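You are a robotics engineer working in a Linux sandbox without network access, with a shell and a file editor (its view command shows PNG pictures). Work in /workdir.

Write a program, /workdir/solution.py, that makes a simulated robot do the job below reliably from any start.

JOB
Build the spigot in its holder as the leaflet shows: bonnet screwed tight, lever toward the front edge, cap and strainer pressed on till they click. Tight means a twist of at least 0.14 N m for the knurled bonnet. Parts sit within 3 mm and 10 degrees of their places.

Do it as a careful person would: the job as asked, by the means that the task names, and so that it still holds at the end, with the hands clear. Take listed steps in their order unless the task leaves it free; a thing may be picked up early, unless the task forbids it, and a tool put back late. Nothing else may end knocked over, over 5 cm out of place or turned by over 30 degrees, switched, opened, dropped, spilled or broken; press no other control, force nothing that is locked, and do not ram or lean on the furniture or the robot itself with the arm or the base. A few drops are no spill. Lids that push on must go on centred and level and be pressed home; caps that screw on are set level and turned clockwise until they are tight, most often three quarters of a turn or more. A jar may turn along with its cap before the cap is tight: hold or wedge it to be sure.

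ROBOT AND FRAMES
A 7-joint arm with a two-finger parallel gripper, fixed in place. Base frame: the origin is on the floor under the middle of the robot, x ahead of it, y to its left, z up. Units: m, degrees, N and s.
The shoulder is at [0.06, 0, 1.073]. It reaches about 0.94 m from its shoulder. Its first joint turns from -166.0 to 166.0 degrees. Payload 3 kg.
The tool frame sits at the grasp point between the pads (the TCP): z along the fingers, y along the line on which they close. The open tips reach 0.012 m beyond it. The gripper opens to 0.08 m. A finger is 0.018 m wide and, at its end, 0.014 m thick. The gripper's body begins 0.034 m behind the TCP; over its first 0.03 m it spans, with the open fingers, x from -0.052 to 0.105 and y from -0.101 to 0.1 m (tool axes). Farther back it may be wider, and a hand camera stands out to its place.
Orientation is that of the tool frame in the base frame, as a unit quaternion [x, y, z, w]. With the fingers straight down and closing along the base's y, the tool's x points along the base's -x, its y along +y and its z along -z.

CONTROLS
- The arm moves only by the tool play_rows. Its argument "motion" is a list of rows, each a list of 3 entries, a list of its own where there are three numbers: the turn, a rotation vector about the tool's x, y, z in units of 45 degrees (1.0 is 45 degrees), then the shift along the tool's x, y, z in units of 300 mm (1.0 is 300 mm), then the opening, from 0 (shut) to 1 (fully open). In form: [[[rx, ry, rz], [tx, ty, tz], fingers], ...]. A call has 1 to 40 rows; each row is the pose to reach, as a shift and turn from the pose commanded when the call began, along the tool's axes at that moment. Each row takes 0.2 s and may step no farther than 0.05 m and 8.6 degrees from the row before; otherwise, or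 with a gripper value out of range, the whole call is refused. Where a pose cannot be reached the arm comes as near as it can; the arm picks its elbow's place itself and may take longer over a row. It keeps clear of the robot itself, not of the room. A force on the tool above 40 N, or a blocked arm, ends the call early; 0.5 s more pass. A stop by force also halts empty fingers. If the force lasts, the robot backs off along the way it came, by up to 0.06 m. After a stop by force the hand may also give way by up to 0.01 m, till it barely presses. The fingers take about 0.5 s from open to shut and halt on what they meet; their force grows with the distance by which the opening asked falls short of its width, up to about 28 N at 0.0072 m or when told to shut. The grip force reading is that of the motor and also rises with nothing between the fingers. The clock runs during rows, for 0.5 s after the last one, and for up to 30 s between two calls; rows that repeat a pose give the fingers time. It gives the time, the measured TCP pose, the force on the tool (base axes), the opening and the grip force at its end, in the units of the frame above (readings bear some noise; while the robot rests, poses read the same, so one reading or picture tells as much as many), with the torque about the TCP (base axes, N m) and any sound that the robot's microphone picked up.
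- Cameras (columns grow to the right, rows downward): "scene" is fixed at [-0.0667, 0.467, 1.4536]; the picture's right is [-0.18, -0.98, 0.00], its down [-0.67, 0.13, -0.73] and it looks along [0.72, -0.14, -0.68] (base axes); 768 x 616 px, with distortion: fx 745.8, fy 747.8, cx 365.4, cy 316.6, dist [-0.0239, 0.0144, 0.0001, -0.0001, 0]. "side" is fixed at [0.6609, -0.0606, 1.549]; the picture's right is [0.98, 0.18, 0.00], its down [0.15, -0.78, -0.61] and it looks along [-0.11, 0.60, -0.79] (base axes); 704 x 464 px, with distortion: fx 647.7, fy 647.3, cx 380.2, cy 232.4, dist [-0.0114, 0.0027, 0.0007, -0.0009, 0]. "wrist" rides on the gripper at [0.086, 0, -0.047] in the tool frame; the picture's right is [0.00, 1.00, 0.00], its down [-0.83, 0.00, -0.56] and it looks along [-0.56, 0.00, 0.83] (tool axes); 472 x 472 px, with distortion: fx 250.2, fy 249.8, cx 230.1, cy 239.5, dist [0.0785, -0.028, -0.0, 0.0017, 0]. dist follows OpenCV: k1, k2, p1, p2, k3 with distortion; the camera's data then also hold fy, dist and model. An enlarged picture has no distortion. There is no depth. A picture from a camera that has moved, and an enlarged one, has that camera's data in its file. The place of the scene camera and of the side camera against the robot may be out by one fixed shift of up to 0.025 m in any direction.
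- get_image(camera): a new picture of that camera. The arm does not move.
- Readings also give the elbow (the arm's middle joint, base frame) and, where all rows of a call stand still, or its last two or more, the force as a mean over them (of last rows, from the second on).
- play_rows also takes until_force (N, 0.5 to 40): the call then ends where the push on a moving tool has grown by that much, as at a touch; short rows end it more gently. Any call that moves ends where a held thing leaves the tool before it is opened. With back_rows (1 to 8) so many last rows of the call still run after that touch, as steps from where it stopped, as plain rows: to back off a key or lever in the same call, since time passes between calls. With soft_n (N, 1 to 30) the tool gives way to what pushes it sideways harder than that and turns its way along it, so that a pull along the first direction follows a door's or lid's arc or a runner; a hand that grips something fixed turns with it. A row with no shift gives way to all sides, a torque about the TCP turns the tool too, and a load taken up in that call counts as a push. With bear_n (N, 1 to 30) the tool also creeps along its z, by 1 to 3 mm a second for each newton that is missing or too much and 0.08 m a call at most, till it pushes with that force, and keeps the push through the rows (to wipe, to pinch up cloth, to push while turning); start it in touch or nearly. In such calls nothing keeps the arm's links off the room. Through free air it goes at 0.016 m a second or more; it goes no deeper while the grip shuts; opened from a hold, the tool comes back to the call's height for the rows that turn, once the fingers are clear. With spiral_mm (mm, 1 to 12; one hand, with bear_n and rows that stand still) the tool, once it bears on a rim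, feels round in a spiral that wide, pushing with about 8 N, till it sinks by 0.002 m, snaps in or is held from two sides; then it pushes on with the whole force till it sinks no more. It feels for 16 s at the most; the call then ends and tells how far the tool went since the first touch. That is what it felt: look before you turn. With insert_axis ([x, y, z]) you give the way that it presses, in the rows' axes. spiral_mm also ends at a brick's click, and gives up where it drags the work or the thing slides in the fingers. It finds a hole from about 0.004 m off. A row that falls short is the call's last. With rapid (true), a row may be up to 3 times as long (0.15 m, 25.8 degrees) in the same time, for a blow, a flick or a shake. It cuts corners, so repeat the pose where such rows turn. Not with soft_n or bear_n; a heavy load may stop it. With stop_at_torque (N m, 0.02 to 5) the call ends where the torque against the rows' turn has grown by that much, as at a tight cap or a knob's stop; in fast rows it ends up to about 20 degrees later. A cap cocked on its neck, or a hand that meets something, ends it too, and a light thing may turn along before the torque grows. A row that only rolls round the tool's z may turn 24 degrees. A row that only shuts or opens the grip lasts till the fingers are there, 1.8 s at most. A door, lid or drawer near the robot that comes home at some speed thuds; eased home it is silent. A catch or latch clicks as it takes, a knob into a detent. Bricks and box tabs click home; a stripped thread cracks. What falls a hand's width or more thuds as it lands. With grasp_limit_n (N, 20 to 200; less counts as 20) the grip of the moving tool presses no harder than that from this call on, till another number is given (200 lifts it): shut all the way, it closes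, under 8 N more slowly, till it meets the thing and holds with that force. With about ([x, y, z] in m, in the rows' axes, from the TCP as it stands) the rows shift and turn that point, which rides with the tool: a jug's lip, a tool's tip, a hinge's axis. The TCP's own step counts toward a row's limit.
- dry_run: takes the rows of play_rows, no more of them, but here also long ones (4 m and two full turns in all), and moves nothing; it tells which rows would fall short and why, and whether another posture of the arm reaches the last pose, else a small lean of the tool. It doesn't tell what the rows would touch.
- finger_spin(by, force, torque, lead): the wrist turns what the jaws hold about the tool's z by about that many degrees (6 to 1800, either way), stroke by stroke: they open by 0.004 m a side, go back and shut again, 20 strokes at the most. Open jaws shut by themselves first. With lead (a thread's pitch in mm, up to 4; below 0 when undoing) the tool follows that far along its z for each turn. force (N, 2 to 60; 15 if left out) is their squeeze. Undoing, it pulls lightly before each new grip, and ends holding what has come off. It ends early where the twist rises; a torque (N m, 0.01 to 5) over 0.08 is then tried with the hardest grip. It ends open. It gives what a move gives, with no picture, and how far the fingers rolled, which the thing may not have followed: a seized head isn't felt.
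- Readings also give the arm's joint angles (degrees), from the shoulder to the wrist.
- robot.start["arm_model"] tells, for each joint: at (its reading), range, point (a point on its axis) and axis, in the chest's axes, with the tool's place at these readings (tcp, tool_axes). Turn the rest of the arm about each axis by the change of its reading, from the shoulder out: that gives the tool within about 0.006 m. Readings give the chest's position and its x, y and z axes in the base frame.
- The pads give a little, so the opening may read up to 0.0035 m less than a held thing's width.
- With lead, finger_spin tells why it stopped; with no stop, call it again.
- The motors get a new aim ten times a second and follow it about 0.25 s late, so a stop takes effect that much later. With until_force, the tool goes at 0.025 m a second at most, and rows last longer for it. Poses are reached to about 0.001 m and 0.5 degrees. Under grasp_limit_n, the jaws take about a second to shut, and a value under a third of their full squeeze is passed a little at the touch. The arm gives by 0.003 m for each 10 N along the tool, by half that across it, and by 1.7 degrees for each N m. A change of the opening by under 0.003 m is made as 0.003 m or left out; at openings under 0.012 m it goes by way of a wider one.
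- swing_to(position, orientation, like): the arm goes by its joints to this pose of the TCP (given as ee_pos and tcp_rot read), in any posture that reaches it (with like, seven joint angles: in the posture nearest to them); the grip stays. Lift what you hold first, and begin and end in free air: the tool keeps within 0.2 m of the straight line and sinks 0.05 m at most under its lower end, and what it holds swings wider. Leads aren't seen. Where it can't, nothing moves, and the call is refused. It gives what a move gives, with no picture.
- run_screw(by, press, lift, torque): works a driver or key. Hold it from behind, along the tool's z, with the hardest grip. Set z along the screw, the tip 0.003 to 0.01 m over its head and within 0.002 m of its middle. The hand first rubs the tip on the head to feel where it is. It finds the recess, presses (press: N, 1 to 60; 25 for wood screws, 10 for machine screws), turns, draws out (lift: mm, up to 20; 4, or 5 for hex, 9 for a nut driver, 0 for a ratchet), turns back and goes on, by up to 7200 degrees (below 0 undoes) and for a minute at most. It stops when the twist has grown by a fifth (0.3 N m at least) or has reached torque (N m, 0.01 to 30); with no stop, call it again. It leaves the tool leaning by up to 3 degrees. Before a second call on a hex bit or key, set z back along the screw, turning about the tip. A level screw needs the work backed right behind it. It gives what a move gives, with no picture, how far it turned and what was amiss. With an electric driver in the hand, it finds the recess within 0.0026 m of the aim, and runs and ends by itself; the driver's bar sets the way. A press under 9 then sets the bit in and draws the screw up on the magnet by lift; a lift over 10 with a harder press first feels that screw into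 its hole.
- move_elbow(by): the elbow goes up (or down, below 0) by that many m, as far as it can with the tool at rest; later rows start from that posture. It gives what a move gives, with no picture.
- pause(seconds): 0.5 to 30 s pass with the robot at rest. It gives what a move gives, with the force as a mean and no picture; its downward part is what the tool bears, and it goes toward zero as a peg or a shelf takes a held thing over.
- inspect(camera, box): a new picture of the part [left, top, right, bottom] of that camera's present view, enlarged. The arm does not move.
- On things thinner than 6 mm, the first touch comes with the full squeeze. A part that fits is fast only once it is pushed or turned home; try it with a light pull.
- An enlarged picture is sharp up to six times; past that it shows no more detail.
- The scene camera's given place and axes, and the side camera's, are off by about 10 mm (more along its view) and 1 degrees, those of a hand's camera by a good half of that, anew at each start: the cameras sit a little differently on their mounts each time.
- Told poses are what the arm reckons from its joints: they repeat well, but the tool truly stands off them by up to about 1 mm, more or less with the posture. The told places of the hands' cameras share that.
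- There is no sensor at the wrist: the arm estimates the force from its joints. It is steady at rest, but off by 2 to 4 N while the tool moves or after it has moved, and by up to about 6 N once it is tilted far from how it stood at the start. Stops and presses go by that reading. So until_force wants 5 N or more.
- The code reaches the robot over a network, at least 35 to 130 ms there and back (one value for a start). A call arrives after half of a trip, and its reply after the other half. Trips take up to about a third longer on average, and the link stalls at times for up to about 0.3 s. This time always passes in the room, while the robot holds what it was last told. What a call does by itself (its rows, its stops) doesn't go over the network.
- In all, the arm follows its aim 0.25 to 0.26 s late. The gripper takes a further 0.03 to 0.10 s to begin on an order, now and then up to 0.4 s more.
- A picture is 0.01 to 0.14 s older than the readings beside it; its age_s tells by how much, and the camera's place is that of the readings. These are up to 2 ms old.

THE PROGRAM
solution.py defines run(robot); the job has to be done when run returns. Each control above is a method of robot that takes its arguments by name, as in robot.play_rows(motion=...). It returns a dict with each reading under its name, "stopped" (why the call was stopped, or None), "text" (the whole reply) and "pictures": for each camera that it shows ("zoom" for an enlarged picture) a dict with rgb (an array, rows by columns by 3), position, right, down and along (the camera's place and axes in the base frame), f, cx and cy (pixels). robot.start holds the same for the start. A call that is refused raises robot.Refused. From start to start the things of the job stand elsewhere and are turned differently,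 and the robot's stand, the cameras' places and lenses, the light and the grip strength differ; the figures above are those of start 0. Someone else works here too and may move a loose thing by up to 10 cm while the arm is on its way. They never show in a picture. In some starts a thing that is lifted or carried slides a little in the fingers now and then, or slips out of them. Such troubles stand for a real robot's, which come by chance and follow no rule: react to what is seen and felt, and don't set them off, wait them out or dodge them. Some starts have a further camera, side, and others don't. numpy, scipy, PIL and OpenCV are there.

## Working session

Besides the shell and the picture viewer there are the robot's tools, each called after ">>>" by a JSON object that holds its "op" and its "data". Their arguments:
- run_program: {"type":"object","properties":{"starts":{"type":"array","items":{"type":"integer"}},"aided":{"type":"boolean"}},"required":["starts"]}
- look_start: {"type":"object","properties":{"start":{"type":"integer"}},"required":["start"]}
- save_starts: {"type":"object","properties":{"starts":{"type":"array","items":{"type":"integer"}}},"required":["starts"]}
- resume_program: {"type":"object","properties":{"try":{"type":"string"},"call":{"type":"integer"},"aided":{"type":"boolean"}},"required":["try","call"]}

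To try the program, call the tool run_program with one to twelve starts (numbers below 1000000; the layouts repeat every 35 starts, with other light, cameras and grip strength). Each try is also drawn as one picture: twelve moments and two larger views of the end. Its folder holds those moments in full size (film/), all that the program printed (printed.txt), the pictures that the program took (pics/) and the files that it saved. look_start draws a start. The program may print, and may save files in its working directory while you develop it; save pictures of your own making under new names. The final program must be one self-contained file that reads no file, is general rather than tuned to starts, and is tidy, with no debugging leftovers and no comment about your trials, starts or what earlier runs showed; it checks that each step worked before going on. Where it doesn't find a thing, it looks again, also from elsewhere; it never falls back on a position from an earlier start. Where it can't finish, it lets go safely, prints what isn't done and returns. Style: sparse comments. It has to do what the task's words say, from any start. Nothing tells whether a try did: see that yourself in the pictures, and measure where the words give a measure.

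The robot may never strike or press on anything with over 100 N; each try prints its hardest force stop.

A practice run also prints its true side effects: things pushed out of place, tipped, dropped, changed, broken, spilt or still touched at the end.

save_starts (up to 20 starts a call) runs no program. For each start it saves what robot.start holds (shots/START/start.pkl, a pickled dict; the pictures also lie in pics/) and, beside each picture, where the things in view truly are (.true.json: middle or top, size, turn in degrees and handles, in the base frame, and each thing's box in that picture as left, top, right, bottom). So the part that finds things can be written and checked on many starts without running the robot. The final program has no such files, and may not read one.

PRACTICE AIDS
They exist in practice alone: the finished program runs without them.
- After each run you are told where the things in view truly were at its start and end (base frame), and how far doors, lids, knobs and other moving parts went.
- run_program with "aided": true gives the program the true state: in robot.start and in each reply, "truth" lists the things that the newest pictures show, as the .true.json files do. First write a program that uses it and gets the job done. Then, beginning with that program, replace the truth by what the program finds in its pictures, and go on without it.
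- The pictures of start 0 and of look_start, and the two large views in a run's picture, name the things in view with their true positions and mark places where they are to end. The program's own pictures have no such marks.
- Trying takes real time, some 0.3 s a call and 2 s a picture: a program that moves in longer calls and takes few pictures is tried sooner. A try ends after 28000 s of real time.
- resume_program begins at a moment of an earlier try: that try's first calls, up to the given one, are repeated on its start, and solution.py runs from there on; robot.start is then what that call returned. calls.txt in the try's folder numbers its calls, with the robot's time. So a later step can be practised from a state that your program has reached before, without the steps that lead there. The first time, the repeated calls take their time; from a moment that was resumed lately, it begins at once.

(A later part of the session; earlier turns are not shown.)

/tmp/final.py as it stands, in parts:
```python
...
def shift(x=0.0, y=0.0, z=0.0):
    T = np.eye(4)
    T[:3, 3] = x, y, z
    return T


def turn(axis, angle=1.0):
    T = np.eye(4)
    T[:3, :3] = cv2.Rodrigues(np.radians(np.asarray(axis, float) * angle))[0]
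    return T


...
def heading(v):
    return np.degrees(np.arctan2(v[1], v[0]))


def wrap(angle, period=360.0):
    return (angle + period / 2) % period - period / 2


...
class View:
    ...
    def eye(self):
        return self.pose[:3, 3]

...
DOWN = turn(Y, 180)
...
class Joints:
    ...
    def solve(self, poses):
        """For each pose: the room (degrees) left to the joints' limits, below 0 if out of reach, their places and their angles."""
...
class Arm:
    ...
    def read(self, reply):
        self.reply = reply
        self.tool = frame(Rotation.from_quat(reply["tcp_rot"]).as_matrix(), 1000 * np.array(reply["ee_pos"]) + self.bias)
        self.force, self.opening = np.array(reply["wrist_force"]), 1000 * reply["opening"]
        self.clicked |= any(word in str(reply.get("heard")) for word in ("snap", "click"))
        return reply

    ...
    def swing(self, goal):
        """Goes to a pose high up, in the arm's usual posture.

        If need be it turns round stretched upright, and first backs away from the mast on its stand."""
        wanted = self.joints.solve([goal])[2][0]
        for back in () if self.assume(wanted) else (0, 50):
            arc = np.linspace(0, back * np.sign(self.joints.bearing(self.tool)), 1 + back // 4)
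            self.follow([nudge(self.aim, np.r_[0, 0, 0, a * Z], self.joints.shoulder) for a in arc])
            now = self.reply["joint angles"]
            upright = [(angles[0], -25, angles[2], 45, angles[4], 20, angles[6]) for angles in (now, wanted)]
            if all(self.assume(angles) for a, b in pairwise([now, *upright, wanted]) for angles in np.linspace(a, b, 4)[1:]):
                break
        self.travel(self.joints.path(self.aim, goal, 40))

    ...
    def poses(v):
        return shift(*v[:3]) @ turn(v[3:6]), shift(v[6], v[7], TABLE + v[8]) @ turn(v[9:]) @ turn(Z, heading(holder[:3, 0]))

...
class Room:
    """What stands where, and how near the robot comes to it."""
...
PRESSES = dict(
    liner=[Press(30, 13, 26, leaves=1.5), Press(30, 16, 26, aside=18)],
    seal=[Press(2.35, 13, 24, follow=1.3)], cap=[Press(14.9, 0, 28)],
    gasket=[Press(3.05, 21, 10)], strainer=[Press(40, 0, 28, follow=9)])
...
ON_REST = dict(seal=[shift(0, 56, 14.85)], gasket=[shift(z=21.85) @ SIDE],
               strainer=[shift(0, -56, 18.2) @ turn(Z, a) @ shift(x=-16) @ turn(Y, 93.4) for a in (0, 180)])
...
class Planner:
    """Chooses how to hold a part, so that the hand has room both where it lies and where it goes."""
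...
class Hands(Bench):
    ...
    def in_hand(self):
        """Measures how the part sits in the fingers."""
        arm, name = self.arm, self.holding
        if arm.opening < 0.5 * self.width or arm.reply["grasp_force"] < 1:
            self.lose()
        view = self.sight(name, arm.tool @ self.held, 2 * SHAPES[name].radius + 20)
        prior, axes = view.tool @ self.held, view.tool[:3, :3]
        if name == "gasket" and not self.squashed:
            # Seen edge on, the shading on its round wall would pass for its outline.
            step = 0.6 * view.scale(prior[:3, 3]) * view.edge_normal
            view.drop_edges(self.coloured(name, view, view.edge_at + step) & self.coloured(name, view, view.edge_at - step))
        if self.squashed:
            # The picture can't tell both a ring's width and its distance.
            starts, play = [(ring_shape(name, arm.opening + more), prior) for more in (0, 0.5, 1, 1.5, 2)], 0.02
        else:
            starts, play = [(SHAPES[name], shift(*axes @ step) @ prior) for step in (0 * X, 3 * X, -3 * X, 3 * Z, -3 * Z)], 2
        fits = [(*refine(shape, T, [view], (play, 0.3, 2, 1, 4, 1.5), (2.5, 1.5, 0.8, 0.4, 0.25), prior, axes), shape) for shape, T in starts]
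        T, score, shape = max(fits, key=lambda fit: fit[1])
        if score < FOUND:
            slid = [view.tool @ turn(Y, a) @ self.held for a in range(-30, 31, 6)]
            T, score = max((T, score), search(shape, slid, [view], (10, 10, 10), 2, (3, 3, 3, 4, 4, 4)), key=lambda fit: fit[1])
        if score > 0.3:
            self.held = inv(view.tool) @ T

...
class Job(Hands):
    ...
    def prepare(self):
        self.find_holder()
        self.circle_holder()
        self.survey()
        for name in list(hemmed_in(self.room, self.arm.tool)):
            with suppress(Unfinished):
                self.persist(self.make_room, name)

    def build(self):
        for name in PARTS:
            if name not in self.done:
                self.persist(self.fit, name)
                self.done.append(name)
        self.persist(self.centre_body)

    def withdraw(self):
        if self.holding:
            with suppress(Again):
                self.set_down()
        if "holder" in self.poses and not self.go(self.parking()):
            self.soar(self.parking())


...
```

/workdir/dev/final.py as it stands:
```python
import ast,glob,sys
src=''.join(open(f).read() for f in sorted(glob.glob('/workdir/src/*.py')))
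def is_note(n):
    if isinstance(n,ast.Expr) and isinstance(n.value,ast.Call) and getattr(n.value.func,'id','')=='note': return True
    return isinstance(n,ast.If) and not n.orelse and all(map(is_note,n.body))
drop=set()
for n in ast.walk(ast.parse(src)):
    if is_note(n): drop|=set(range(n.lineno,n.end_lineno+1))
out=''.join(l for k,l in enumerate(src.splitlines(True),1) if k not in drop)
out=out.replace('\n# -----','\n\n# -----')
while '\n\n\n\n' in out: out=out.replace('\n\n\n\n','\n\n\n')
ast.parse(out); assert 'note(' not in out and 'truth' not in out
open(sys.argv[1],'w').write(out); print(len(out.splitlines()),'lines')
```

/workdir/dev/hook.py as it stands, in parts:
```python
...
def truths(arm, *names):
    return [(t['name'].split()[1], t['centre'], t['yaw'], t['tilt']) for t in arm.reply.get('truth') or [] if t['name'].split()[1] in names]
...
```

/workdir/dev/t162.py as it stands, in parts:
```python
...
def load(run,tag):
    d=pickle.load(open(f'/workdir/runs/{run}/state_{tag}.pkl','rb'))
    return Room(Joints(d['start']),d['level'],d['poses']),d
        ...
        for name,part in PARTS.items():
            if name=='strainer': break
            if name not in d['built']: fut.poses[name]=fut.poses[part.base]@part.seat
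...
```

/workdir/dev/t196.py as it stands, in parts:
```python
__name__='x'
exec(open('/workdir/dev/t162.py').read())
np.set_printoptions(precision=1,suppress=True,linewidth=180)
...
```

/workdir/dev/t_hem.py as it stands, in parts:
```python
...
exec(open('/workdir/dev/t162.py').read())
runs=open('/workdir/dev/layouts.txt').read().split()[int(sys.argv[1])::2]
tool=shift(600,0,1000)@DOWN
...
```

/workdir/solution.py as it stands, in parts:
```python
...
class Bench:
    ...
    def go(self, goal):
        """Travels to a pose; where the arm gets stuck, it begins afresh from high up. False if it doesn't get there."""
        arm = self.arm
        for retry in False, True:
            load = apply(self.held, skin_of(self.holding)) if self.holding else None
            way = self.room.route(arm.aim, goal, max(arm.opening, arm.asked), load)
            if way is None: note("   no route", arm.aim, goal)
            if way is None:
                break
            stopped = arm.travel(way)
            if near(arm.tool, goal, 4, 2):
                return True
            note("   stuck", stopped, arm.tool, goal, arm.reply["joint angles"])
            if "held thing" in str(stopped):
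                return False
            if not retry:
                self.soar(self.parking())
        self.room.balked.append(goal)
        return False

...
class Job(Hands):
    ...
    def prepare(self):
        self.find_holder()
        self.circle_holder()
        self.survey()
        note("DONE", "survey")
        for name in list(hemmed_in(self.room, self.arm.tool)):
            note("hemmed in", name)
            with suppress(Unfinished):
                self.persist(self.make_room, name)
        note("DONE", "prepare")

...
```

```bash
cd /workdir && python3 dev/final.py /workdir/solution.py && cp -r src /tmp/src_072 && for r in runs/072_*; do echo "$(basename $r): $(grep -o -E 'AGAIN.*|no route|stuck' $r/notes.txt | sed 's/AGAIN the //' | uniq -c | awk '{$1=($1>1?$1"x":"");print}' | tr '\n' ';')"; done | cut -c1-420
cat > dev/mock.py <<'E'
# planning-only dry runs on mixed layouts: the stand of one layout with the arrangement of another
__name__='x'
exec(open('/workdir/dev/t162.py').read())
import traceback
EV=[]
def note(*a):
    t=str(a[0]).strip()
    if t in('AGAIN','hemmed in','blocker'): EV.append(' '.join(map(str,a[:2])).replace('AGAIN the ','').replace('hemmed in ','H:'))
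    elif t=='no route': EV.append(t)
class FakeArm:
    def __init__(s,joints,job):
        s.joints,s.job=joints,job; s.tool=s.aim=shift(450,70,1050)@DOWN; s.asked=s.opening=80.; s.clicked=False; s.force=np.zeros(3)
        s.reply={'grasp_force':10,'joint angles':[0]*7}; s.eye_error=np.eye(4)
    def at(s,T):
        s.tool=s.aim=T; s.opening=s.job.width-0.5 if s.job.holding else s.asked
    def travel(s,way): s.at(way[-1])
    def move(s,T,*a,**k):
        if s.joints.solve([T])[0][0]<0: EV.append('unreachable move')
        s.at(T)
    def follow(s,way,**k): s.move(way[-1])
    def settle(s,T): s.at(T)
    def swing(s,T): s.at(T)
    def ease(s): pass
    def push(s,end,*a): s.at(end); s.clicked=True; s.job.pushed()
    def grip(s,w): s.asked=w; s.opening=max(w,s.job.width-0.5)
    def spin(s,*a): s.job.short['bonnet']=0; return True
class Mock(Job):
    def __init__(s,room,rng):
        s.arm=FakeArm(room.joints,s); s.room=room; s.poses=room.poses; s.rng=rng
        s.built,s.fallen,s.last_seen=[],set(),{}; s.holding=s.held=None
        s.planner,s.width,s.squashed=Planner(room),0.,False; s.done,s.doubts=[],[]; s.short={}; s.now=None
    def find_holder(s): pass
    circle_holder=survey=in_hand=find_holder
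    def refit(s,name,extent):
        if extent>5 and name not in s.built:
            d=shift(*s.rng.uniform(-.8,.8,2))
            for o in [name]+['rest']*(name in ON_REST): s.poses[o]=d@s.poses[o]
        return 0
    def check_base(s,name): pass
    def shank_error(s): return np.eye(4)
    def pushed(s):
        if s.now in PRESSES and not s.holding: s.short[s.now]=s.leaves
    def press(s,name,press,*a): s.leaves=press.leaves; return super().press(name,press,*a)
    def fit(s,name): s.now=name; return super().fit(name)
    def shortfall(s,name):
        seat=s.seat(name); seat=seat@turn(Z,heading((inv(seat)@s.poses[name])[:3,0]))
        if name not in s.built:
            s.built.append(name); s.short[name]={'strainer':3,'cap':1}.get(name,max((inv(seat)@s.poses[name])[2,3],0) if name in PRESSES or name=='bonnet' else 0)
            if name in('body','gasket'):
                d=shift(*s.poses['holder'][:3,0]*s.rng.uniform(-2.3,1 if name=='body' else 0)-(s.poses['body']-s.seat('body'))[:3,3]*(1,1,0))
                for o in s.built: s.poses[o]=d@s.poses[o]
                seat=d@seat
        s.poses[name]=seat@shift(z=s.short[name]); return s.short[name]
    def read_core(s):
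        yaw=s.rng.uniform(-90,90) if s.rng.random()<.6 else wrap(s.yaw('core'),180)
        s.poses['core']=s.seat('core')@turn(Z,yaw-s.yaw('liner'))
RUNS=open('/workdir/dev/layouts.txt').read().split()
def mixed(k):
    rng=np.random.default_rng(k); i,j=rng.choice(35,2,replace=False)
    a,b=load(RUNS[i],'survey')[0],load(RUNS[j],'survey')[0]
    M=a.poses['holder']@inv(b.poses['holder'])
    return Mock(Room(a.joints,a.level,{n:M@T for n,T in b.poses.items()}),rng),i,j
def trial(k):
    job,i,j=mixed(k); EV.clear(); t=time.time(); err=''
    try:
        job.prepare(); job.build(); job.withdraw()
        if abs(job.poses['body']-job.seat('body'))[:3,3].max()>1.5: EV.append('body off centre')
    except Unfinished as e: err='FAIL '+str(e)
    except Exception: err='CRASH '+traceback.format_exc()[-400:]
    print(k,f'stand {i} parts {j} {time.time()-t:.0f}s',err,'|','; '.join(EV)[:260],flush=True); return job
if sys.argv[0].endswith('mock.py'):
    for k in eval(sys.argv[1]): trial(k)
E
OMP_NUM_THREADS=1 timeout 500 python3 dev/mock.py "[0,1]" 2>&1 | tail -20
```

```text
2210 lines
072_start162: 
072_start164:  body is not where it was; stuck; body has left the fingers;3x body had to be set down first; gasket has left the fingers; gasket had to be set down first;
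072_start165: 
072_start166:  stuck; body has left the fingers; stuck; body has left the fingers; stuck; body has left the fingers; body is not where it was;4x body had to be set down first; core has left the fingers;3x core had to be set down first;
072_start167: 
072_start168: 
072_start169: 
072_start170:  stuck; bonnet has left the fingers;
072_start172:  body is not where it was; stuck; gasket has left the fingers; stuck;2x gasket had to be set down first;
072_start196:  no route; way to the lever is not clear; no route; way to the lever is not clear; gasket would not go in;
072_start231:  body is not where it was; gasket has left the fingers;3x gasket had to be set down first;
072_start232: 
0 stand 28 parts 22 11s CRASH  line 44, in fit
    def fit(s,name): s.now=name; return super().fit(name)
                                        ~~~~~~~~~~~^^^^^^
  File "/workdir/src/j_job.py", line 449, in fit
    short = self.press_home(name, short)
  File "/workdir/src/j_job.py", line 349, in press_home
    note("   truth", truths(self.arm, name, "body"))
                     ^^^^^^
NameError: name 'truths' is not defined
 | 
1 stand 16 parts 17 16s CRASH  line 44, in fit
    def fit(s,name): s.now=name; return super().fit(name)
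                                        ~~~~~~~~~~~^^^^^^
  File "/workdir/src/j_job.py", line 449, in fit
    short = self.press_home(name, short)
  File "/workdir/src/j_job.py", line 349, in press_home
    note("   truth", truths(self.arm, name, "body"))
                     ^^^^^^
NameError: name 'truths' is not defined
 | 
```

```bash
cd /workdir && ls && wc -l solution.py src/* && cat dev/mock.py && python3 dev/final.py /tmp/final_check.py && cmp /tmp/final_check.py solution.py && echo same
```

```text
dev
pics
runs
shots
solution.py
src
start0
v
  2210 solution.py
    73 src/a_geom.py
   122 src/b_shape.py
   208 src/c_parts.py
   204 src/d_vision.py
   225 src/e_arm.py
   129 src/f_find.py
    71 src/g_room.py
   376 src/h_plan.py
   323 src/i_bench.py
   522 src/j_job.py
  4463 total
# planning-only dry runs on mixed layouts: the stand of one layout with the arrangement of another
__name__='x'
exec(open('/workdir/dev/t162.py').read())
import traceback
EV=[]
def note(*a):
    t=str(a[0]).strip()
    if t in('AGAIN','hemmed in','blocker'): EV.append(' '.join(map(str,a[:2])).replace('AGAIN the ','').replace('hemmed in ','H:'))
    elif t=='no route': EV.append(t)
class FakeArm:
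    def __init__(s,joints,job):
        s.joints,s.job=joints,job; s.tool=s.aim=shift(450,70,1050)@DOWN; s.asked=s.opening=80.; s.clicked=False; s.force=np.zeros(3)
        s.reply={'grasp_force':10,'joint angles':[0]*7}; s.eye_error=np.eye(4)
    def at(s,T):
        s.tool=s.aim=T; s.opening=s.job.width-0.5 if s.job.holding else s.asked
    def travel(s,way): s.at(way[-1])
    def move(s,T,*a,**k):
        if s.joints.solve([T])[0][0]<0: EV.append('unreachable move')
        s.at(T)
    def follow(s,way,**k): s.move(way[-1])
    def settle(s,T): s.at(T)
    def swing(s,T): s.at(T)
    def ease(s): pass
    def push(s,end,*a): s.at(end); s.clicked=True; s.job.pushed()
    def grip(s,w): s.asked=w; s.opening=max(w,s.job.width-0.5)
    def spin(s,*a): s.job.short['bonnet']=0; return True
class Mock(Job):
    def __init__(s,room,rng):
        s.arm=FakeArm(room.joints,s); s.room=room; s.poses=room.poses; s.rng=rng
        s.built,s.fallen,s.last_seen=[],set(),{}; s.holding=s.held=None
        s.planner,s.width,s.squashed=Planner(room),0.,False; s.done,s.doubts=[],[]; s.short={}; s.now=None
    def find_holder(s): pass
    circle_holder=survey=in_hand=find_holder
    def refit(s,name,extent):
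        if extent>5 and name not in s.built:
            d=shift(*s.rng.uniform(-.8,.8,2))
            for o in [name]+['rest']*(name in ON_REST): s.poses[o]=d@s.poses[o]
        return 0
    def check_base(s,name): pass
    def shank_error(s): return np.eye(4)
    def pushed(s):
        if s.now in PRESSES and not s.holding: s.short[s.now]=s.leaves
    def press(s,name,press,*a): s.leaves=press.leaves; return super().press(name,press,*a)
    def fit(s,name): s.now=name; return super().fit(name)
    def shortfall(s,name):
        seat=s.seat(name); seat=seat@turn(Z,heading((inv(seat)@s.poses[name])[:3,0]))
        if name not in s.built:
            s.built.append(name); s.short[name]={'strainer':3,'cap':1}.get(name,max((inv(seat)@s.poses[name])[2,3],0) if name in PRESSES or name=='bonnet' else 0)
            if name in('body','gasket'):
                d=shift(*s.poses['holder'][:3,0]*s.rng.uniform(-2.3,1 if name=='body' else 0)-(s.poses['body']-s.seat('body'))[:3,3]*(1,1,0))
                for o in s.built: s.poses[o]=d@s.poses[o]
                seat=d@seat
        s.poses[name]=seat@shift(z=s.short[name]); return s.short[name]
    def read_core(s):
        yaw=s.rng.uniform(-90,90) if s.rng.random()<.6 else wrap(s.yaw('core'),180)
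        s.poses['core']=s.seat('core')@turn(Z,yaw-s.yaw('liner'))
RUNS=open('/workdir/dev/layouts.txt').read().split()
def mixed(k):
    rng=np.random.default_rng(k); i,j=rng.choice(35,2,replace=False)
    a,b=load(RUNS[i],'survey')[0],load(RUNS[j],'survey')[0]
    M=a.poses['holder']@inv(b.poses['holder'])
    return Mock(Room(a.joints,a.level,{n:M@T for n,T in b.poses.items()}),rng),i,j
def trial(k):
    job,i,j=mixed(k); EV.clear(); t=time.time(); err=''
    try:
        job.prepare(); job.build(); job.withdraw()
        if abs(job.poses['body']-job.seat('body'))[:3,3].max()>1.5: EV.append('body off centre')
    except Unfinished as e: err='FAIL '+str(e)
    except Exception: err='CRASH '+traceback.format_exc()[-400:]
    print(k,f'stand {i} parts {j} {time.time()-t:.0f}s',err,'|','; '.join(EV)[:260],flush=True); return job
if sys.argv[0].endswith('mock.py'):
    for k in eval(sys.argv[1]): trial(k)
2210 lines
same
```

```bash
cd /workdir && python3 - <<'E'
p='dev/mock.py'
s=open(p).read()
s=s.replace("class FakeArm:","def truths(*a): return []\nclass FakeArm:",1)
open(p,'w').write(s)
E
OMP_NUM_THREADS=1 timeout 500 python3 dev/mock.py "range(3)"
```

```text
0 stand 28 parts 22 20s CRASH  super().fit(name)
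                                        ~~~~~~~~~~~^^^^^^
  File "/workdir/src/j_job.py", line 454, in fit
    self.point_lever()
    ~~~~~~~~~~~~~~~~^^
  File "/workdir/src/j_job.py", line 405, in point_lever
    note("   turned", self.arm.force, np.array(self.arm.reply["moment"]) * 100)
                                               ~~~~~~~~~~~~~~^^^^^^^^^^
KeyError: 'moment'
 | 
1 stand 16 parts 17 39s  | 
2 stand 9 parts 28 75s CRASH  super().fit(name)
                                        ~~~~~~~~~~~^^^^^^
  File "/workdir/src/j_job.py", line 454, in fit
    self.point_lever()
    ~~~~~~~~~~~~~~~~^^
  File "/workdir/src/j_job.py", line 405, in point_lever
    note("   turned", self.arm.force, np.array(self.arm.reply["moment"]) * 100)
                                               ~~~~~~~~~~~~~~^^^^^^^^^^
KeyError: 'moment'
 | H:seal; H:strainer
```

```bash
cd /workdir && cat src/j_job.py
```

```text
# ---------------------------------------------------------------- taking and leaving parts

class Hands(Bench):

    def __init__(self, robot):
        super().__init__(robot)
        self.planner, self.width, self.squashed = Planner(self.room), 0.0, False

    def refit(self, name, extent):
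        """Looks closely at a thing where it is thought to lie. Returns how far off it is, or None if it isn't there."""
        shape, before = SHAPES[name], self.poses[name]
        view = self.sight(name, before, 2 * shape.radius + 2 * extent + 6)
        if len(visible(shape, before, view)[0]) < 15:
            return 0
        upright = abs(before[2, 2]) > 0.999
        wobble = 0.2 if upright else 3
        slack = 5, 5, 0.5, wobble, wobble, 6
        stayed, moved = refine(shape, before, [view], slack), search(shape, [before], [view], (extent, extent, 0), 1.5, slack, keep=6)
        note("   stayed", stayed[1], (inv(before) @ stayed[0])[:3, 3], "moved", moved[1], (inv(before) @ moved[0])[:3, 3])
        T = max((stayed[0], stayed[1] + 0.04), moved, key=lambda fit: fit[1] * self.likeness(name, fit[0], view))[0]
        T, score = swivel(shape, T, [view], PARTS[name].period if name in PARTS else 0)
        note(name, "lies", T, score, "change", inv(before) @ T, view, [(shape, T)])
        if not self.credible(name, T, score, view):
            return None
        T = nudge(T, np.r_[0, 0, 0, np.degrees(np.cross(T[:3, 2] * T[2, 2], Z)) * upright], apply(T, shape.middle))
        self.poses[name] = shift(z=max(self.room.level - apply(T, shape.corners)[:, 2].min(), 0)) @ T
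        return norm((T - before)[:3, 3])

    def confirm(self, name, extent):
        """Refits a part, and if it has shifted, what lies beside it. It is forgotten if it isn't there."""
        off = self.refit(name, extent)
        if name in self.built:
            return
        place = self.poses[name][:3, 3]
        if off is None:
            if norm(self.last_seen.get(name, 0) - place) < 15:
                self.fallen.add(name)
            self.last_seen[name] = self.poses.pop(name)[:3, 3]
            raise Again(f"the {name} is not where it was")
        for other in self.within(55, place, ["rest", *self.loose(name)]) if off > 1.2 and extent > 5 else ():
            self.refit(other, extent)

    def trace(self, name):
        """Makes sure where a loose part lies, since it may have rolled."""
        if self.refit(name, 16) is None:
            self.last_seen[name] = self.poses.pop(name)[:3, 3]
            self.hunt(name)

    def within(self, reach, point, names):
        return [name for name in names if name in self.poses and SHAPES[name].distance(apply(inv(self.poses[name]), point[None]))[0] < reach]

    def loose(self, but):
        return [name for name in PARTS if name in self.poses and name not in self.built and name != but]

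    def in_hand(self):
        """Measures how the part sits in the fingers."""
        arm, name = self.arm, self.holding
        if arm.opening < 0.5 * self.width or arm.reply["grasp_force"] < 1:
            self.lose()
        view = self.sight(name, arm.tool @ self.held, 2 * SHAPES[name].radius + 20)
        prior, axes = view.tool @ self.held, view.tool[:3, :3]
        if name == "gasket" and not self.squashed:
            # Seen edge on, the shading on its round wall would pass for its outline.
            step = 0.6 * view.scale(prior[:3, 3]) * view.edge_normal
            view.drop_edges(self.coloured(name, view, view.edge_at + step) & self.coloured(name, view, view.edge_at - step))
        if self.squashed:
            # The picture can't tell both a ring's width and its distance.
            starts, play = [(ring_shape(name, arm.opening + more), prior) for more in (0, 0.5, 1, 1.5, 2)], 0.02
        else:
            starts, play = [(SHAPES[name], shift(*axes @ step) @ prior) for step in (0 * X, 3 * X, -3 * X, 3 * Z, -3 * Z)], 2
        fits = [(*refine(shape, T, [view], (play, 0.3, 2, 1, 4, 1.5), (2.5, 1.5, 0.8, 0.4, 0.25), prior, axes), shape) for shape, T in starts]
        T, score, shape = max(fits, key=lambda fit: fit[1])
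        if score < FOUND:
            slid = [view.tool @ turn(Y, a) @ self.held for a in range(-30, 31, 6)]
            T, score = max((T, score), search(shape, slid, [view], (10, 10, 10), 2, (3, 3, 3, 4, 4, 4)), key=lambda fit: fit[1])
        note("in hand", inv(view.tool) @ T, score, "change", (inv(view.tool) @ T - self.held)[:3, 3], rotvec(inv(view.tool) @ T @ inv(self.held)), "open", arm.opening, arm.reply["grasp_force"], view, [(shape, T)])
        if score > 0.3:
            self.held = inv(view.tool) @ T

    def lose(self):
        name, self.holding = self.holding, None
        self.fallen.add(name)
        self.last_seen[name] = self.arm.tool[:3, 3]
        raise Again(f"the {name} has left the fingers")

    def grasp(self, name, choose):
        """Shuts the fingers on a part by the hold that choose(its pose) gives. False if that gives none."""
        arm = self.arm
        for attempt in range(5):
            hold = any_hold(name, self.poses[name], choose)
            if hold is None:
                return False
            self.poses[name], self.width, tool = hold.lying, hold.width, hold.lying @ hold.grasp
            note(name, "plan lean %.0f roll %.0f" % (between(-Z, tool[:3, 2]), arm.joints.roll(tool)), "G", hold.grasp, hold.width)
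            if attempt and near(arm.tool, tool @ BACK, 12, 16):
                break
            arm.asked = self.width + PLAY
            if not self.go(tool @ BACK):
                raise Again(f"the way to the {name} is not clear")
            self.confirm(name, 8)
        arm.asked = self.width + PLAY
        arm.move(tool @ BACK)
        self.planner.tried.append(tool)
        try:
            if arm.move(tool @ shift(z=-12), 8, until_force=8):
                raise Again(f"the fingers met something above the {name}")
            self.confirm(name, 3)
            end = shift(*(self.poses[name] - hold.lying)[:3, 3]) @ tool
            if arm.follow([end @ shift(z=-d) for d in (9, 5, 2.5, 1.5, 0.8, 0.3, 0)], until_force=8):
                raise Again(f"the fingers met something beside the {name}")
            lightly = hold.across and name == "gasket"
            arm.grip(self.width - 2.2 if lightly else 0)
            if arm.opening > self.width + 0.7 or lightly and arm.reply["grasp_force"] > 15:
                arm.grip(self.width + PLAY)
                raise Again(f"the fingers caught more than the {name}")
        except Again:
            arm.move(tool @ BACK)
            if name in self.poses:
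                self.room.balked.append(tool)
                for other in self.within(self.width / 2 + 45, tool[:3, 3], self.loose(name)):
                    self.trace(other)
            raise
        self.holding, self.held = name, inv(arm.tool) @ self.poses.pop(name)
        self.squashed = name in RINGS and hold.across
        if self.squashed:
            self.held = self.held @ turn(Z, heading(self.held[1, :3]) - 90)
        return True

    def lift(self):
        self.arm.move(shift(z=25) @ self.arm.aim, 8)
        self.in_hand()

    def let_go(self):
        arm = self.arm
        arm.ease()
        self.poses[self.holding], self.holding = arm.tool @ self.held, None
        arm.grip(self.width + PLAY)
        arm.move(arm.aim @ BACK, 12)

    def set_down(self):
        """Leaves the held part on a free spot of the bench, or failing that, right below."""
        arm, name = self.arm, self.holding
        for _ in range(4):
            before = self.held
            _, T, settled = self.planner.leave(name, inv(before), self.width, self.planner.free_spots(name))
            if T is None:
                break
            note(name, "set down at", inv(self.poses["holder"]) @ T, "settles", inv(self.poses["holder"]) @ settled)
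            arrived = self.go(shift(z=20) @ T @ inv(self.held))
            self.in_hand()
            if arrived and abs(self.held - before).max() < 1:
                arm.move(shift(z=-0.3) @ T @ inv(self.held), 3, loaded=True, until_force=6)
                self.let_go()
                self.poses[name] = settled
                self.planner.used.append(settled)
                if not near(T, settled, 5, 5) or abs(settled[2, 2]) < 0.5:
                    self.fallen.add(name)
                return
        arm.move(shift(z=self.room.level - arm.aim[2, 3]) @ arm.aim, 5, until_force=6)
        self.let_go()
        self.fallen.add(name)

    def move_aside(self, name):
        if self.grasp(name, lambda T: self.planner.plan_aside(name, T, self.arm.tool)):
            self.lift()
            self.set_down()
            self.trace(name)
            return True
        return False

    def shove(self, name):
        """Pushes a fallen part out into the open. False if there is no way to."""
        arm, way = self.arm, self.planner.plan_shove(name)
        if way is None:
            return False
        start, push, arm.asked = *way, 0
        note(name, "shove", start, push)
        self.planner.tried.append(start)
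        if self.go(start @ BACK):
            if not arm.move(start, 4, until_force=8):
                arm.move(shift(*push) @ start, 4, until_force=8)
            arm.move(arm.aim @ BACK)
            self.last_seen[name] = self.poses.pop(name)[:3, 3] + 0.8 * push
        return True


# ---------------------------------------------------------------- the job

class Job(Hands):

    def __init__(self, robot):
        super().__init__(robot)
        self.done, self.doubts = [], []

    def seat(self, name):
        return self.poses[PARTS[name].base] @ PARTS[name].seat

    def remeasure(self, names, slack, followers, size):
        """Fits things on the holder afresh, as one piece; their followers are taken to have moved with them."""
        T, shape = self.poses[names[0]], Shape()
        for name in names:
            shape.add(SHAPES[name], inv(T) @ self.poses[name])
        shape.finished(SHAPES[names[0]].middle)
        view = self.sight(names[0], T, size)
        view.screens = [screen for screen in view.screens if all(screen[0] is not SHAPES[name] for name in names)]
        guesses = [T @ turn(Z, a) for a in np.unique(np.arange(-3, 4) * slack[5])]
        moved = search(shape, guesses, [view], 2.5 * np.array(slack)[[0, 0, 2]], 0.7, (slack[0], slack[0], *slack[2:]))[0]
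        stayed, moved = (refine(shape, P, [view], slack, (0.8, 0.4, 0.25), T, T[:3, :3]) for P in (T, moved))
        P, score = moved if moved[1] > stayed[1] + 0.03 else stayed
        note("   again", names[0], inv(T) @ P, score, view, [(shape, P)])
        if score > 0.35:
            for other in {*names, *followers}:
                self.poses[other] = P @ inv(T) @ self.poses[other]

    def check_base(self, name):
        self.remeasure(["holder"], (0.6, 0.6, 0.6, 0, 0, 0), self.built, 125)
        if self.built:
            stack = [other for other in ("body", "bonnet") if other in self.built and other != name or other == "body"]
            self.remeasure(stack, (2.8, 0.5, 0.05, 0, 0, 1.5), self.built, 120)
        if PARTS[name].base == "core" and "cap" not in self.built:
            self.remeasure(["core"], (0.4, 0.4, 0.05, 0.3, 0.3, 2), (), 75)

    def shank_error(self):
        """The shift from where the shank's tip is thought to be to where it is seen."""
        shape, T = SHAPES["shank"], self.poses["body"]
        view = self.sight("body", T @ shift(*shape.middle - SHAPES["body"].middle), 45)
        P = search(shape, [T], [view], (1.5, 1.5, 1.5), 0.5, (0.5, 0.5, 0.5, 0, 0, 0))[0]
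        P, score = refine(shape, P, [view], (0.5, 0.7, 0.5, 0, 0, 0), (0.4, 0.25), T, T[:3, :3])
        note("   shank", (inv(T) @ P)[:3, 3], score, view, [(shape, P)])
        return shift(*(P - T)[:3, 3] * (score > FOUND))

    def insert(self):
        """Brings the held part to its base and in, and lets it go there."""
        arm, name = self.arm, self.holding
        part = PARTS[name]
        for attempt in range(5):
            way = self.planner.deliver(name, self.seat(name), self.held, self.width)
            if way is None:
                break
            relative, drop, error = inv(self.poses[part.base]) @ way[0], way[1], np.eye(4)

            def tool_at(short):
                return error @ self.poses[part.base] @ relative @ shift(z=short) @ inv(self.held)

            note(name, "deliver lean %.0f roll %.0f drop %.1f" % (between(-Z, tool_at(0)[:3, 2]), arm.joints.roll(tool_at(0)), drop))
            hover, before = tool_at(part.mouth + HOVER), self.held
            perch = tool_at(part.mouth + 16) @ shift(y=-22 if attempt % 2 else 22)
            roomy = self.room.gap(arm.joints.path(hover, perch, 8), self.width, apply(self.held, skin_of(name))) > 3
            arrived = self.go(perch if roomy else hover)
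            self.in_hand()
            if not arrived or abs(self.held - before).max() > 2:
                continue
            self.check_base(name)
            arm.move(tool_at(part.mouth + HOVER))
            self.in_hand()
            if name in ON_SHANK:
                error = self.shank_error()
            arm.settle(tool_at(part.mouth + 3))
            arm.clicked = False
            if not arm.move(tool_at(drop - 0.5), 2.5, loaded=True, until_force=part.force) and name in CLICKING and not drop:
                arm.push(tool_at(0), -way[0][:3, 2], 14, 7, True, 0)
            self.in_hand()
            off = inv(error @ self.poses[part.base] @ relative) @ arm.tool @ self.held
            note(name, "inserted", off, arm.force, arm.clicked)
            if off[2, 3] < part.caught:
                return self.let_go()
            arm.move(shift(*(part.mouth + HOVER + 3 - off[2, 3]) * self.seat(name)[:3, 2]) @ arm.tool, 5)
            self.in_hand()
        self.set_down()
        raise Again(f"the {name} would not go in")

    def shortfall(self, name):
        """How far a part on the holder is from its seat, as seen from here; None if it isn't to be seen there."""
        self.check_base(name)
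        part, shape, seat = PARTS[name], SHAPES[name], self.seat(name)
        seat = seat @ turn(Z, heading((inv(seat) @ self.poses.get(name, seat))[:3, 0]))
        view = self.sight(name, seat @ shift(z=part.caught / 2), 2 * shape.radius + part.caught + 14)
        step = 10 if name in RINGS else 4
        for steps in dict(seal=2, gasket=1).get(name, 0), 3:
            turns = grid((0, 0, 12), 2) if name == "lever" and not steps else step * grid((steps, steps, 0), 1)
            guesses = [seat @ shift(z=z) @ turn(cocked) for z in np.arange(1, part.caught + 5, 3) for cocked in turns]
            T = search(shape, guesses, [view], (1.5, 1.5, 1.5), 0.5, np.repeat([0.5, 2 + steps * step / 3], 3), keep=6)[0]
            prior = frame(T[:3, :3], apply(seat, (0, 0, (inv(seat) @ T)[2, 3])))
            play = 0.7 if steps or name == "body" else 0.3
            slack = play, play, 3, 2, 2, 4 if part.period else 0
            T, score = refine(shape, T, [view], slack, (0.4, 0.25), prior, seat[:3, :3])
            note(name, "on base", inv(self.seat(name)) @ T, score, view, [(shape, T)])
            if score > FOUND:
                break
        if score < FOUND or between(view.eye - seat[:3, 3], seat[:3, 2]) < 18 or not self.credible(name, T, score, view):
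            return None
        self.poses[name] = T
        if name not in self.built:
            self.built.append(name)
        return (inv(seat) @ T)[2, 3]

    def measure(self, name):
        """The same, from other sides too if need be."""
        short = self.shortfall(name)
        for _ in self.circle(apply(self.seat(name), SHAPES[name].middle), 3) if short is None else ():
            if (short := self.shortfall(name)) is not None:
                break
        if short is None:
            self.built = [other for other in self.built if other != name]
            self.poses.pop(name, None)
            self.fallen.add(name)
            raise Again(f"the {name} is not on its base")
        return short

    def press(self, name, press, short, force):
        """Pushes a part toward its seat with the fingertips. Returns how far from the press's end they stopped."""
        arm, base = self.arm, PARTS[name].base
        end = self.planner.pressing(name, press, self.seat(name), short)
        if end is None:
            raise Unfinished(f"there is no room to press the {name} home")
        note(name, "press lean %.0f roll %.0f" % (between(-Z, end[:3, 2]), arm.joints.roll(end)))
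        relative, way, arm.asked = inv(self.poses[base]) @ end, -self.seat(name)[:3, 2], press.opening
        before = shift(*-(short - press.leaves + 4) * way)
        self.planner.tried.append(end)
        if not self.go(before @ end @ BACK):
            return short
        self.check_base(name)
        end, off = self.poses[base] @ relative, (self.poses[name] - self.seat(name))[:3] @ (0, 0, press.top, 1)
        off = np.clip(off - way * (off @ way), -press.follow, press.follow)
        if name == "gasket":
            # It cocks and jams unless the push eases it off the side of the shank that it drags on.
            across = np.cross(way, end[:3, 1])
            dragging = across * np.clip(across @ (0.4 * Z + 6 * self.poses[name][:3, 2] * (self.poses[name][:3, 2] @ way)), -1, 1)
            note("   dragging", dragging * 10)
            end, off = shift(*2.5 * dragging) @ end, -0.8 * dragging
        arm.move(shift(*off) @ before @ end, 10, until_force=8)
        arm.push(end, way, force, 0.5 if press.aside else 4, name in CLICKING, off)
        felt = (end - arm.tool)[:3, 3] @ way
        arm.move(before @ end, 8)
        arm.move(before @ end @ BACK, 15)
        return felt

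    def press_home(self, name, short):
        for press in PRESSES[name]:
            for harder in (0, 5, 10, 10):
                if self.arm.clicked and short < 2 if name in CLICKING else short < 2 * press.leaves + 0.7:
                    break
                felt, short = self.press(name, press, short, press.force + harder), self.measure(name)
                note(name, "felt", felt, "seen", short)
                if short < press.leaves + 2:
                    short = min(short, press.leaves + max(felt, 0))
        note("   truth", truths(self.arm, name, "body"))
        if name in CLICKING and not self.arm.clicked:
            self.doubts.append(f"the {name} was not heard to click")
        seat = self.seat(name)
        self.poses[name] = seat @ turn(Z, heading((inv(seat) @ self.poses[name])[:3, 0])) @ shift(z=max(short, 0))
        return short

    def screw(self, short):
        """Turns the bonnet down till it is tight."""
        arm = self.arm
        for _ in range(5):
            tools = [self.seat("bonnet") @ shift(z=short) @ touch(PARTS["bonnet"].grips[0].floor, a, 0) for a in range(0, 360, 10)]
            tool, before = tools[int(np.argmin(self.planner.costs(tools)))], self.poses["body"]
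            arm.asked = PARTS["bonnet"].grips[0].width + PLAY
            if not self.go(tool @ BACK):
                continue
            self.check_base("bonnet")
            stuck = arm.move(shift(*(self.poses["body"] - before)[:3, 3]) @ tool, 8, until_force=8)
            tight = not stuck and any(arm.spin(720, 0.27, 2) for _ in range(3))
            arm.move(arm.aim @ BACK, 12)
            short = self.measure("bonnet")
            if tight and short < 1:
                centring = shift(*(self.poses["bonnet"] - self.seat("bonnet"))[:2, 3])
                self.poses.update({name: centring @ self.poses[name] for name in self.built})
                self.poses["bonnet"] = self.seat("bonnet")
                return short
        raise Unfinished("the bonnet is not tight")

    def read_core(self):
        """The bonnet may have dragged the core round."""
        guesses = [self.seat("core") @ turn(Z, a) for a in range(0, 180, 6)]
        for _ in chain([None], self.circle(apply(guesses[0], 50 * Z), 4)):
            view = self.sight("core", guesses[0] @ shift(z=20), 45)
            T = search(SHAPES["core"], guesses, [view], (2, 2, 1.5), 0.5, (0.6, 0.6, 0.5, 0.3, 0.3, 3), keep=8)[0]
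            T, score = swivel(SHAPES["core"], T, [view], 180)
            note("core after bonnet", inv(self.poses["holder"]) @ T, score, view, [(SHAPES["core"], T)])
            if score > 0.58:
                self.poses["core"] = T
                self.poses["core"] = self.seat("core") @ turn(Z, wrap(self.yaw("core"), 180) - self.yaw("liner"))
                return
        raise Unfinished("the core's flats can't be made out")

    def yaw(self, name):
        return heading((inv(self.poses["holder"]) @ self.poses[name])[:3, 0])

    def point_lever(self):
        """Turns the lever toward the front edge; it has some play on the core, so it first goes a little farther."""
        for _ in range(3):
            yaw = self.yaw("lever")
            note("lever yaw", yaw, "core", self.yaw("core"), truths(self.arm, "bonnet", "core", "lever", "seal"))
            if abs(yaw) < 4 or not self.grasp("lever", lambda T: self.planner.plan_shift("lever", T, T @ turn(Z, -yaw), self.arm.tool)):
                return
            start, past = self.arm.tool @ self.held, -yaw - 5 * np.sign(yaw)
            pivot = shift(*start[:3, 3])
            angles = [*np.linspace(0, past, int(abs(past) / 4) + 2), past, -yaw, -yaw]
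            self.arm.follow([pivot @ turn(Z, a) @ inv(pivot) @ start @ inv(self.held) for a in angles], loaded=True)
            note("   turned", self.arm.force, np.array(self.arm.reply["moment"]) * 100)
            self.let_go()
            self.poses["core"] = self.poses["core"] @ turn(Z, -self.yaw("core"))
            self.measure("lever")

    def centre_body(self):
        """The pushes along the shank leave the body at one end of its play in the holder; the strainer draws it back."""
        for _ in range(3):
            self.check_base("strainer")
            change = self.seat("body") @ inv(self.poses["body"])
            note("body off", inv(self.seat("body")) @ self.poses["body"])
            if abs(apply(change, [self.poses[name][:3, 3] for name in PARTS]) - [self.poses[name][:3, 3] for name in PARTS]).max() < 1.2:
                return
            if not self.grasp("strainer", lambda T: self.planner.plan_shift("strainer", T, change @ T, self.arm.tool)):
                return
            goal = self.seat("body") @ PARTS["strainer"].seat
            goal = goal @ turn(Z, heading((inv(goal) @ self.arm.tool @ self.held)[:3, 0]))
            self.arm.move(shift(*(goal - self.arm.tool @ self.held)[:3, 3] * (1, 1, 0)) @ self.arm.aim, 1, until_force=8)
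            self.let_go()
            for name in self.built:
                self.poses[name] = self.poses[name] if name == "strainer" else change @ self.poses[name]

    def locate(self, name):
        """Finds a part that has gone astray, on its base or on the bench."""
        if name in self.poses:
            return
        if name in self.fallen and norm((self.last_seen.get(name, 0) - self.seat(name)[:3, 3])[:2]) < 60:
            for _ in self.circle(apply(self.seat(name), SHAPES[name].middle), 2):
                if self.shortfall(name) is not None:
                    return
        if not self.hunt(name):
            raise Unfinished(f"the {name} was not found")

    def fit(self, name):
        """One step of the leaflet."""
        self.locate(name)
        if name not in self.built:
            if not self.grasp(name, lambda T: self.planner.plan(name, T, self.seat(name), self.arm.tool)):
                self.make_room(name)
                raise Again(f"the {name} had to be set down first")
            self.lift()
            self.insert()
        short = self.measure(name)
        if name in PRESSES:
            short = self.press_home(name, short)
        elif name == "bonnet":
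            short = self.screw(short)
            self.read_core()
        elif name == "lever":
            self.point_lever()
            if abs(self.yaw("lever")) > 10:
                raise Unfinished("the lever doesn't point to the front edge")
        if short > 2:
            raise Unfinished(f"the {name} did not go home")

    def persist(self, step, *arguments):
        for _ in range(12):
            try:
                return step(*arguments)
            except Again as trouble:
                note("AGAIN", trouble)
                reason = str(trouble)
        raise Unfinished(reason)

    def make_room(self, name):
        """Moves a part to a free spot, or first a neighbour that is in the hand's way."""
        self.locate(name)
        if self.move_aside(name):
            return
        other = self.planner.blocker(name, self.loose(name), self.arm.tool)
        note("blocker", other)
        self.planner.crowded.append(self.poses[name][:3, 3])
        if other and self.move_aside(other):
            raise Again(f"the {other} was in the way of the {name}")
        if name in self.fallen and self.shove(name):
            raise Again(f"the {name} lies where it can't be taken")
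        raise Unfinished(f"the {name} can't be reached")

    def prepare(self):
        self.find_holder()
        self.circle_holder()
        self.survey()
        note("DONE", "survey")
        for name in list(hemmed_in(self.room, self.arm.tool)):
            note("hemmed in", name)
            with suppress(Unfinished):
                self.persist(self.make_room, name)
        note("DONE", "prepare")

    def build(self):
        for name in PARTS:
            if name not in self.done:
                self.persist(self.fit, name)
                self.done.append(name)
                note("DONE", name)
        self.persist(self.centre_body)

    def withdraw(self):
        if self.holding:
            with suppress(Again):
                self.set_down()
        if "holder" in self.poses and not self.go(self.parking()):
            self.soar(self.parking())


def run(robot):
    job = Job(robot)
    for steps in (job.prepare, job.build), (job.withdraw,):
        try:
            for step in steps:
                step()
        except Exception as trouble:
            note("FAILED", _tb.format_exc())
            job.doubts.append(str(trouble))
    left = [name for name in PARTS if name not in job.done]
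    print(f"Not fitted: {', '.join(left)}." if left else "The spigot is built.")
    for doubt in job.doubts:
        print(f"Trouble: {doubt}.")
```

```bash
cd /workdir && sed -i "s/'joint angles':\[0\]\*7}/'joint angles':[0]*7,'moment':[0,0,0]}/" dev/mock.py && (OMP_NUM_THREADS=1 nohup nice python3 dev/mock.py "range(0,70)" > /tmp/mock_a.txt 2>&1 &) ; sleep 1; echo started
```

```text
started
```

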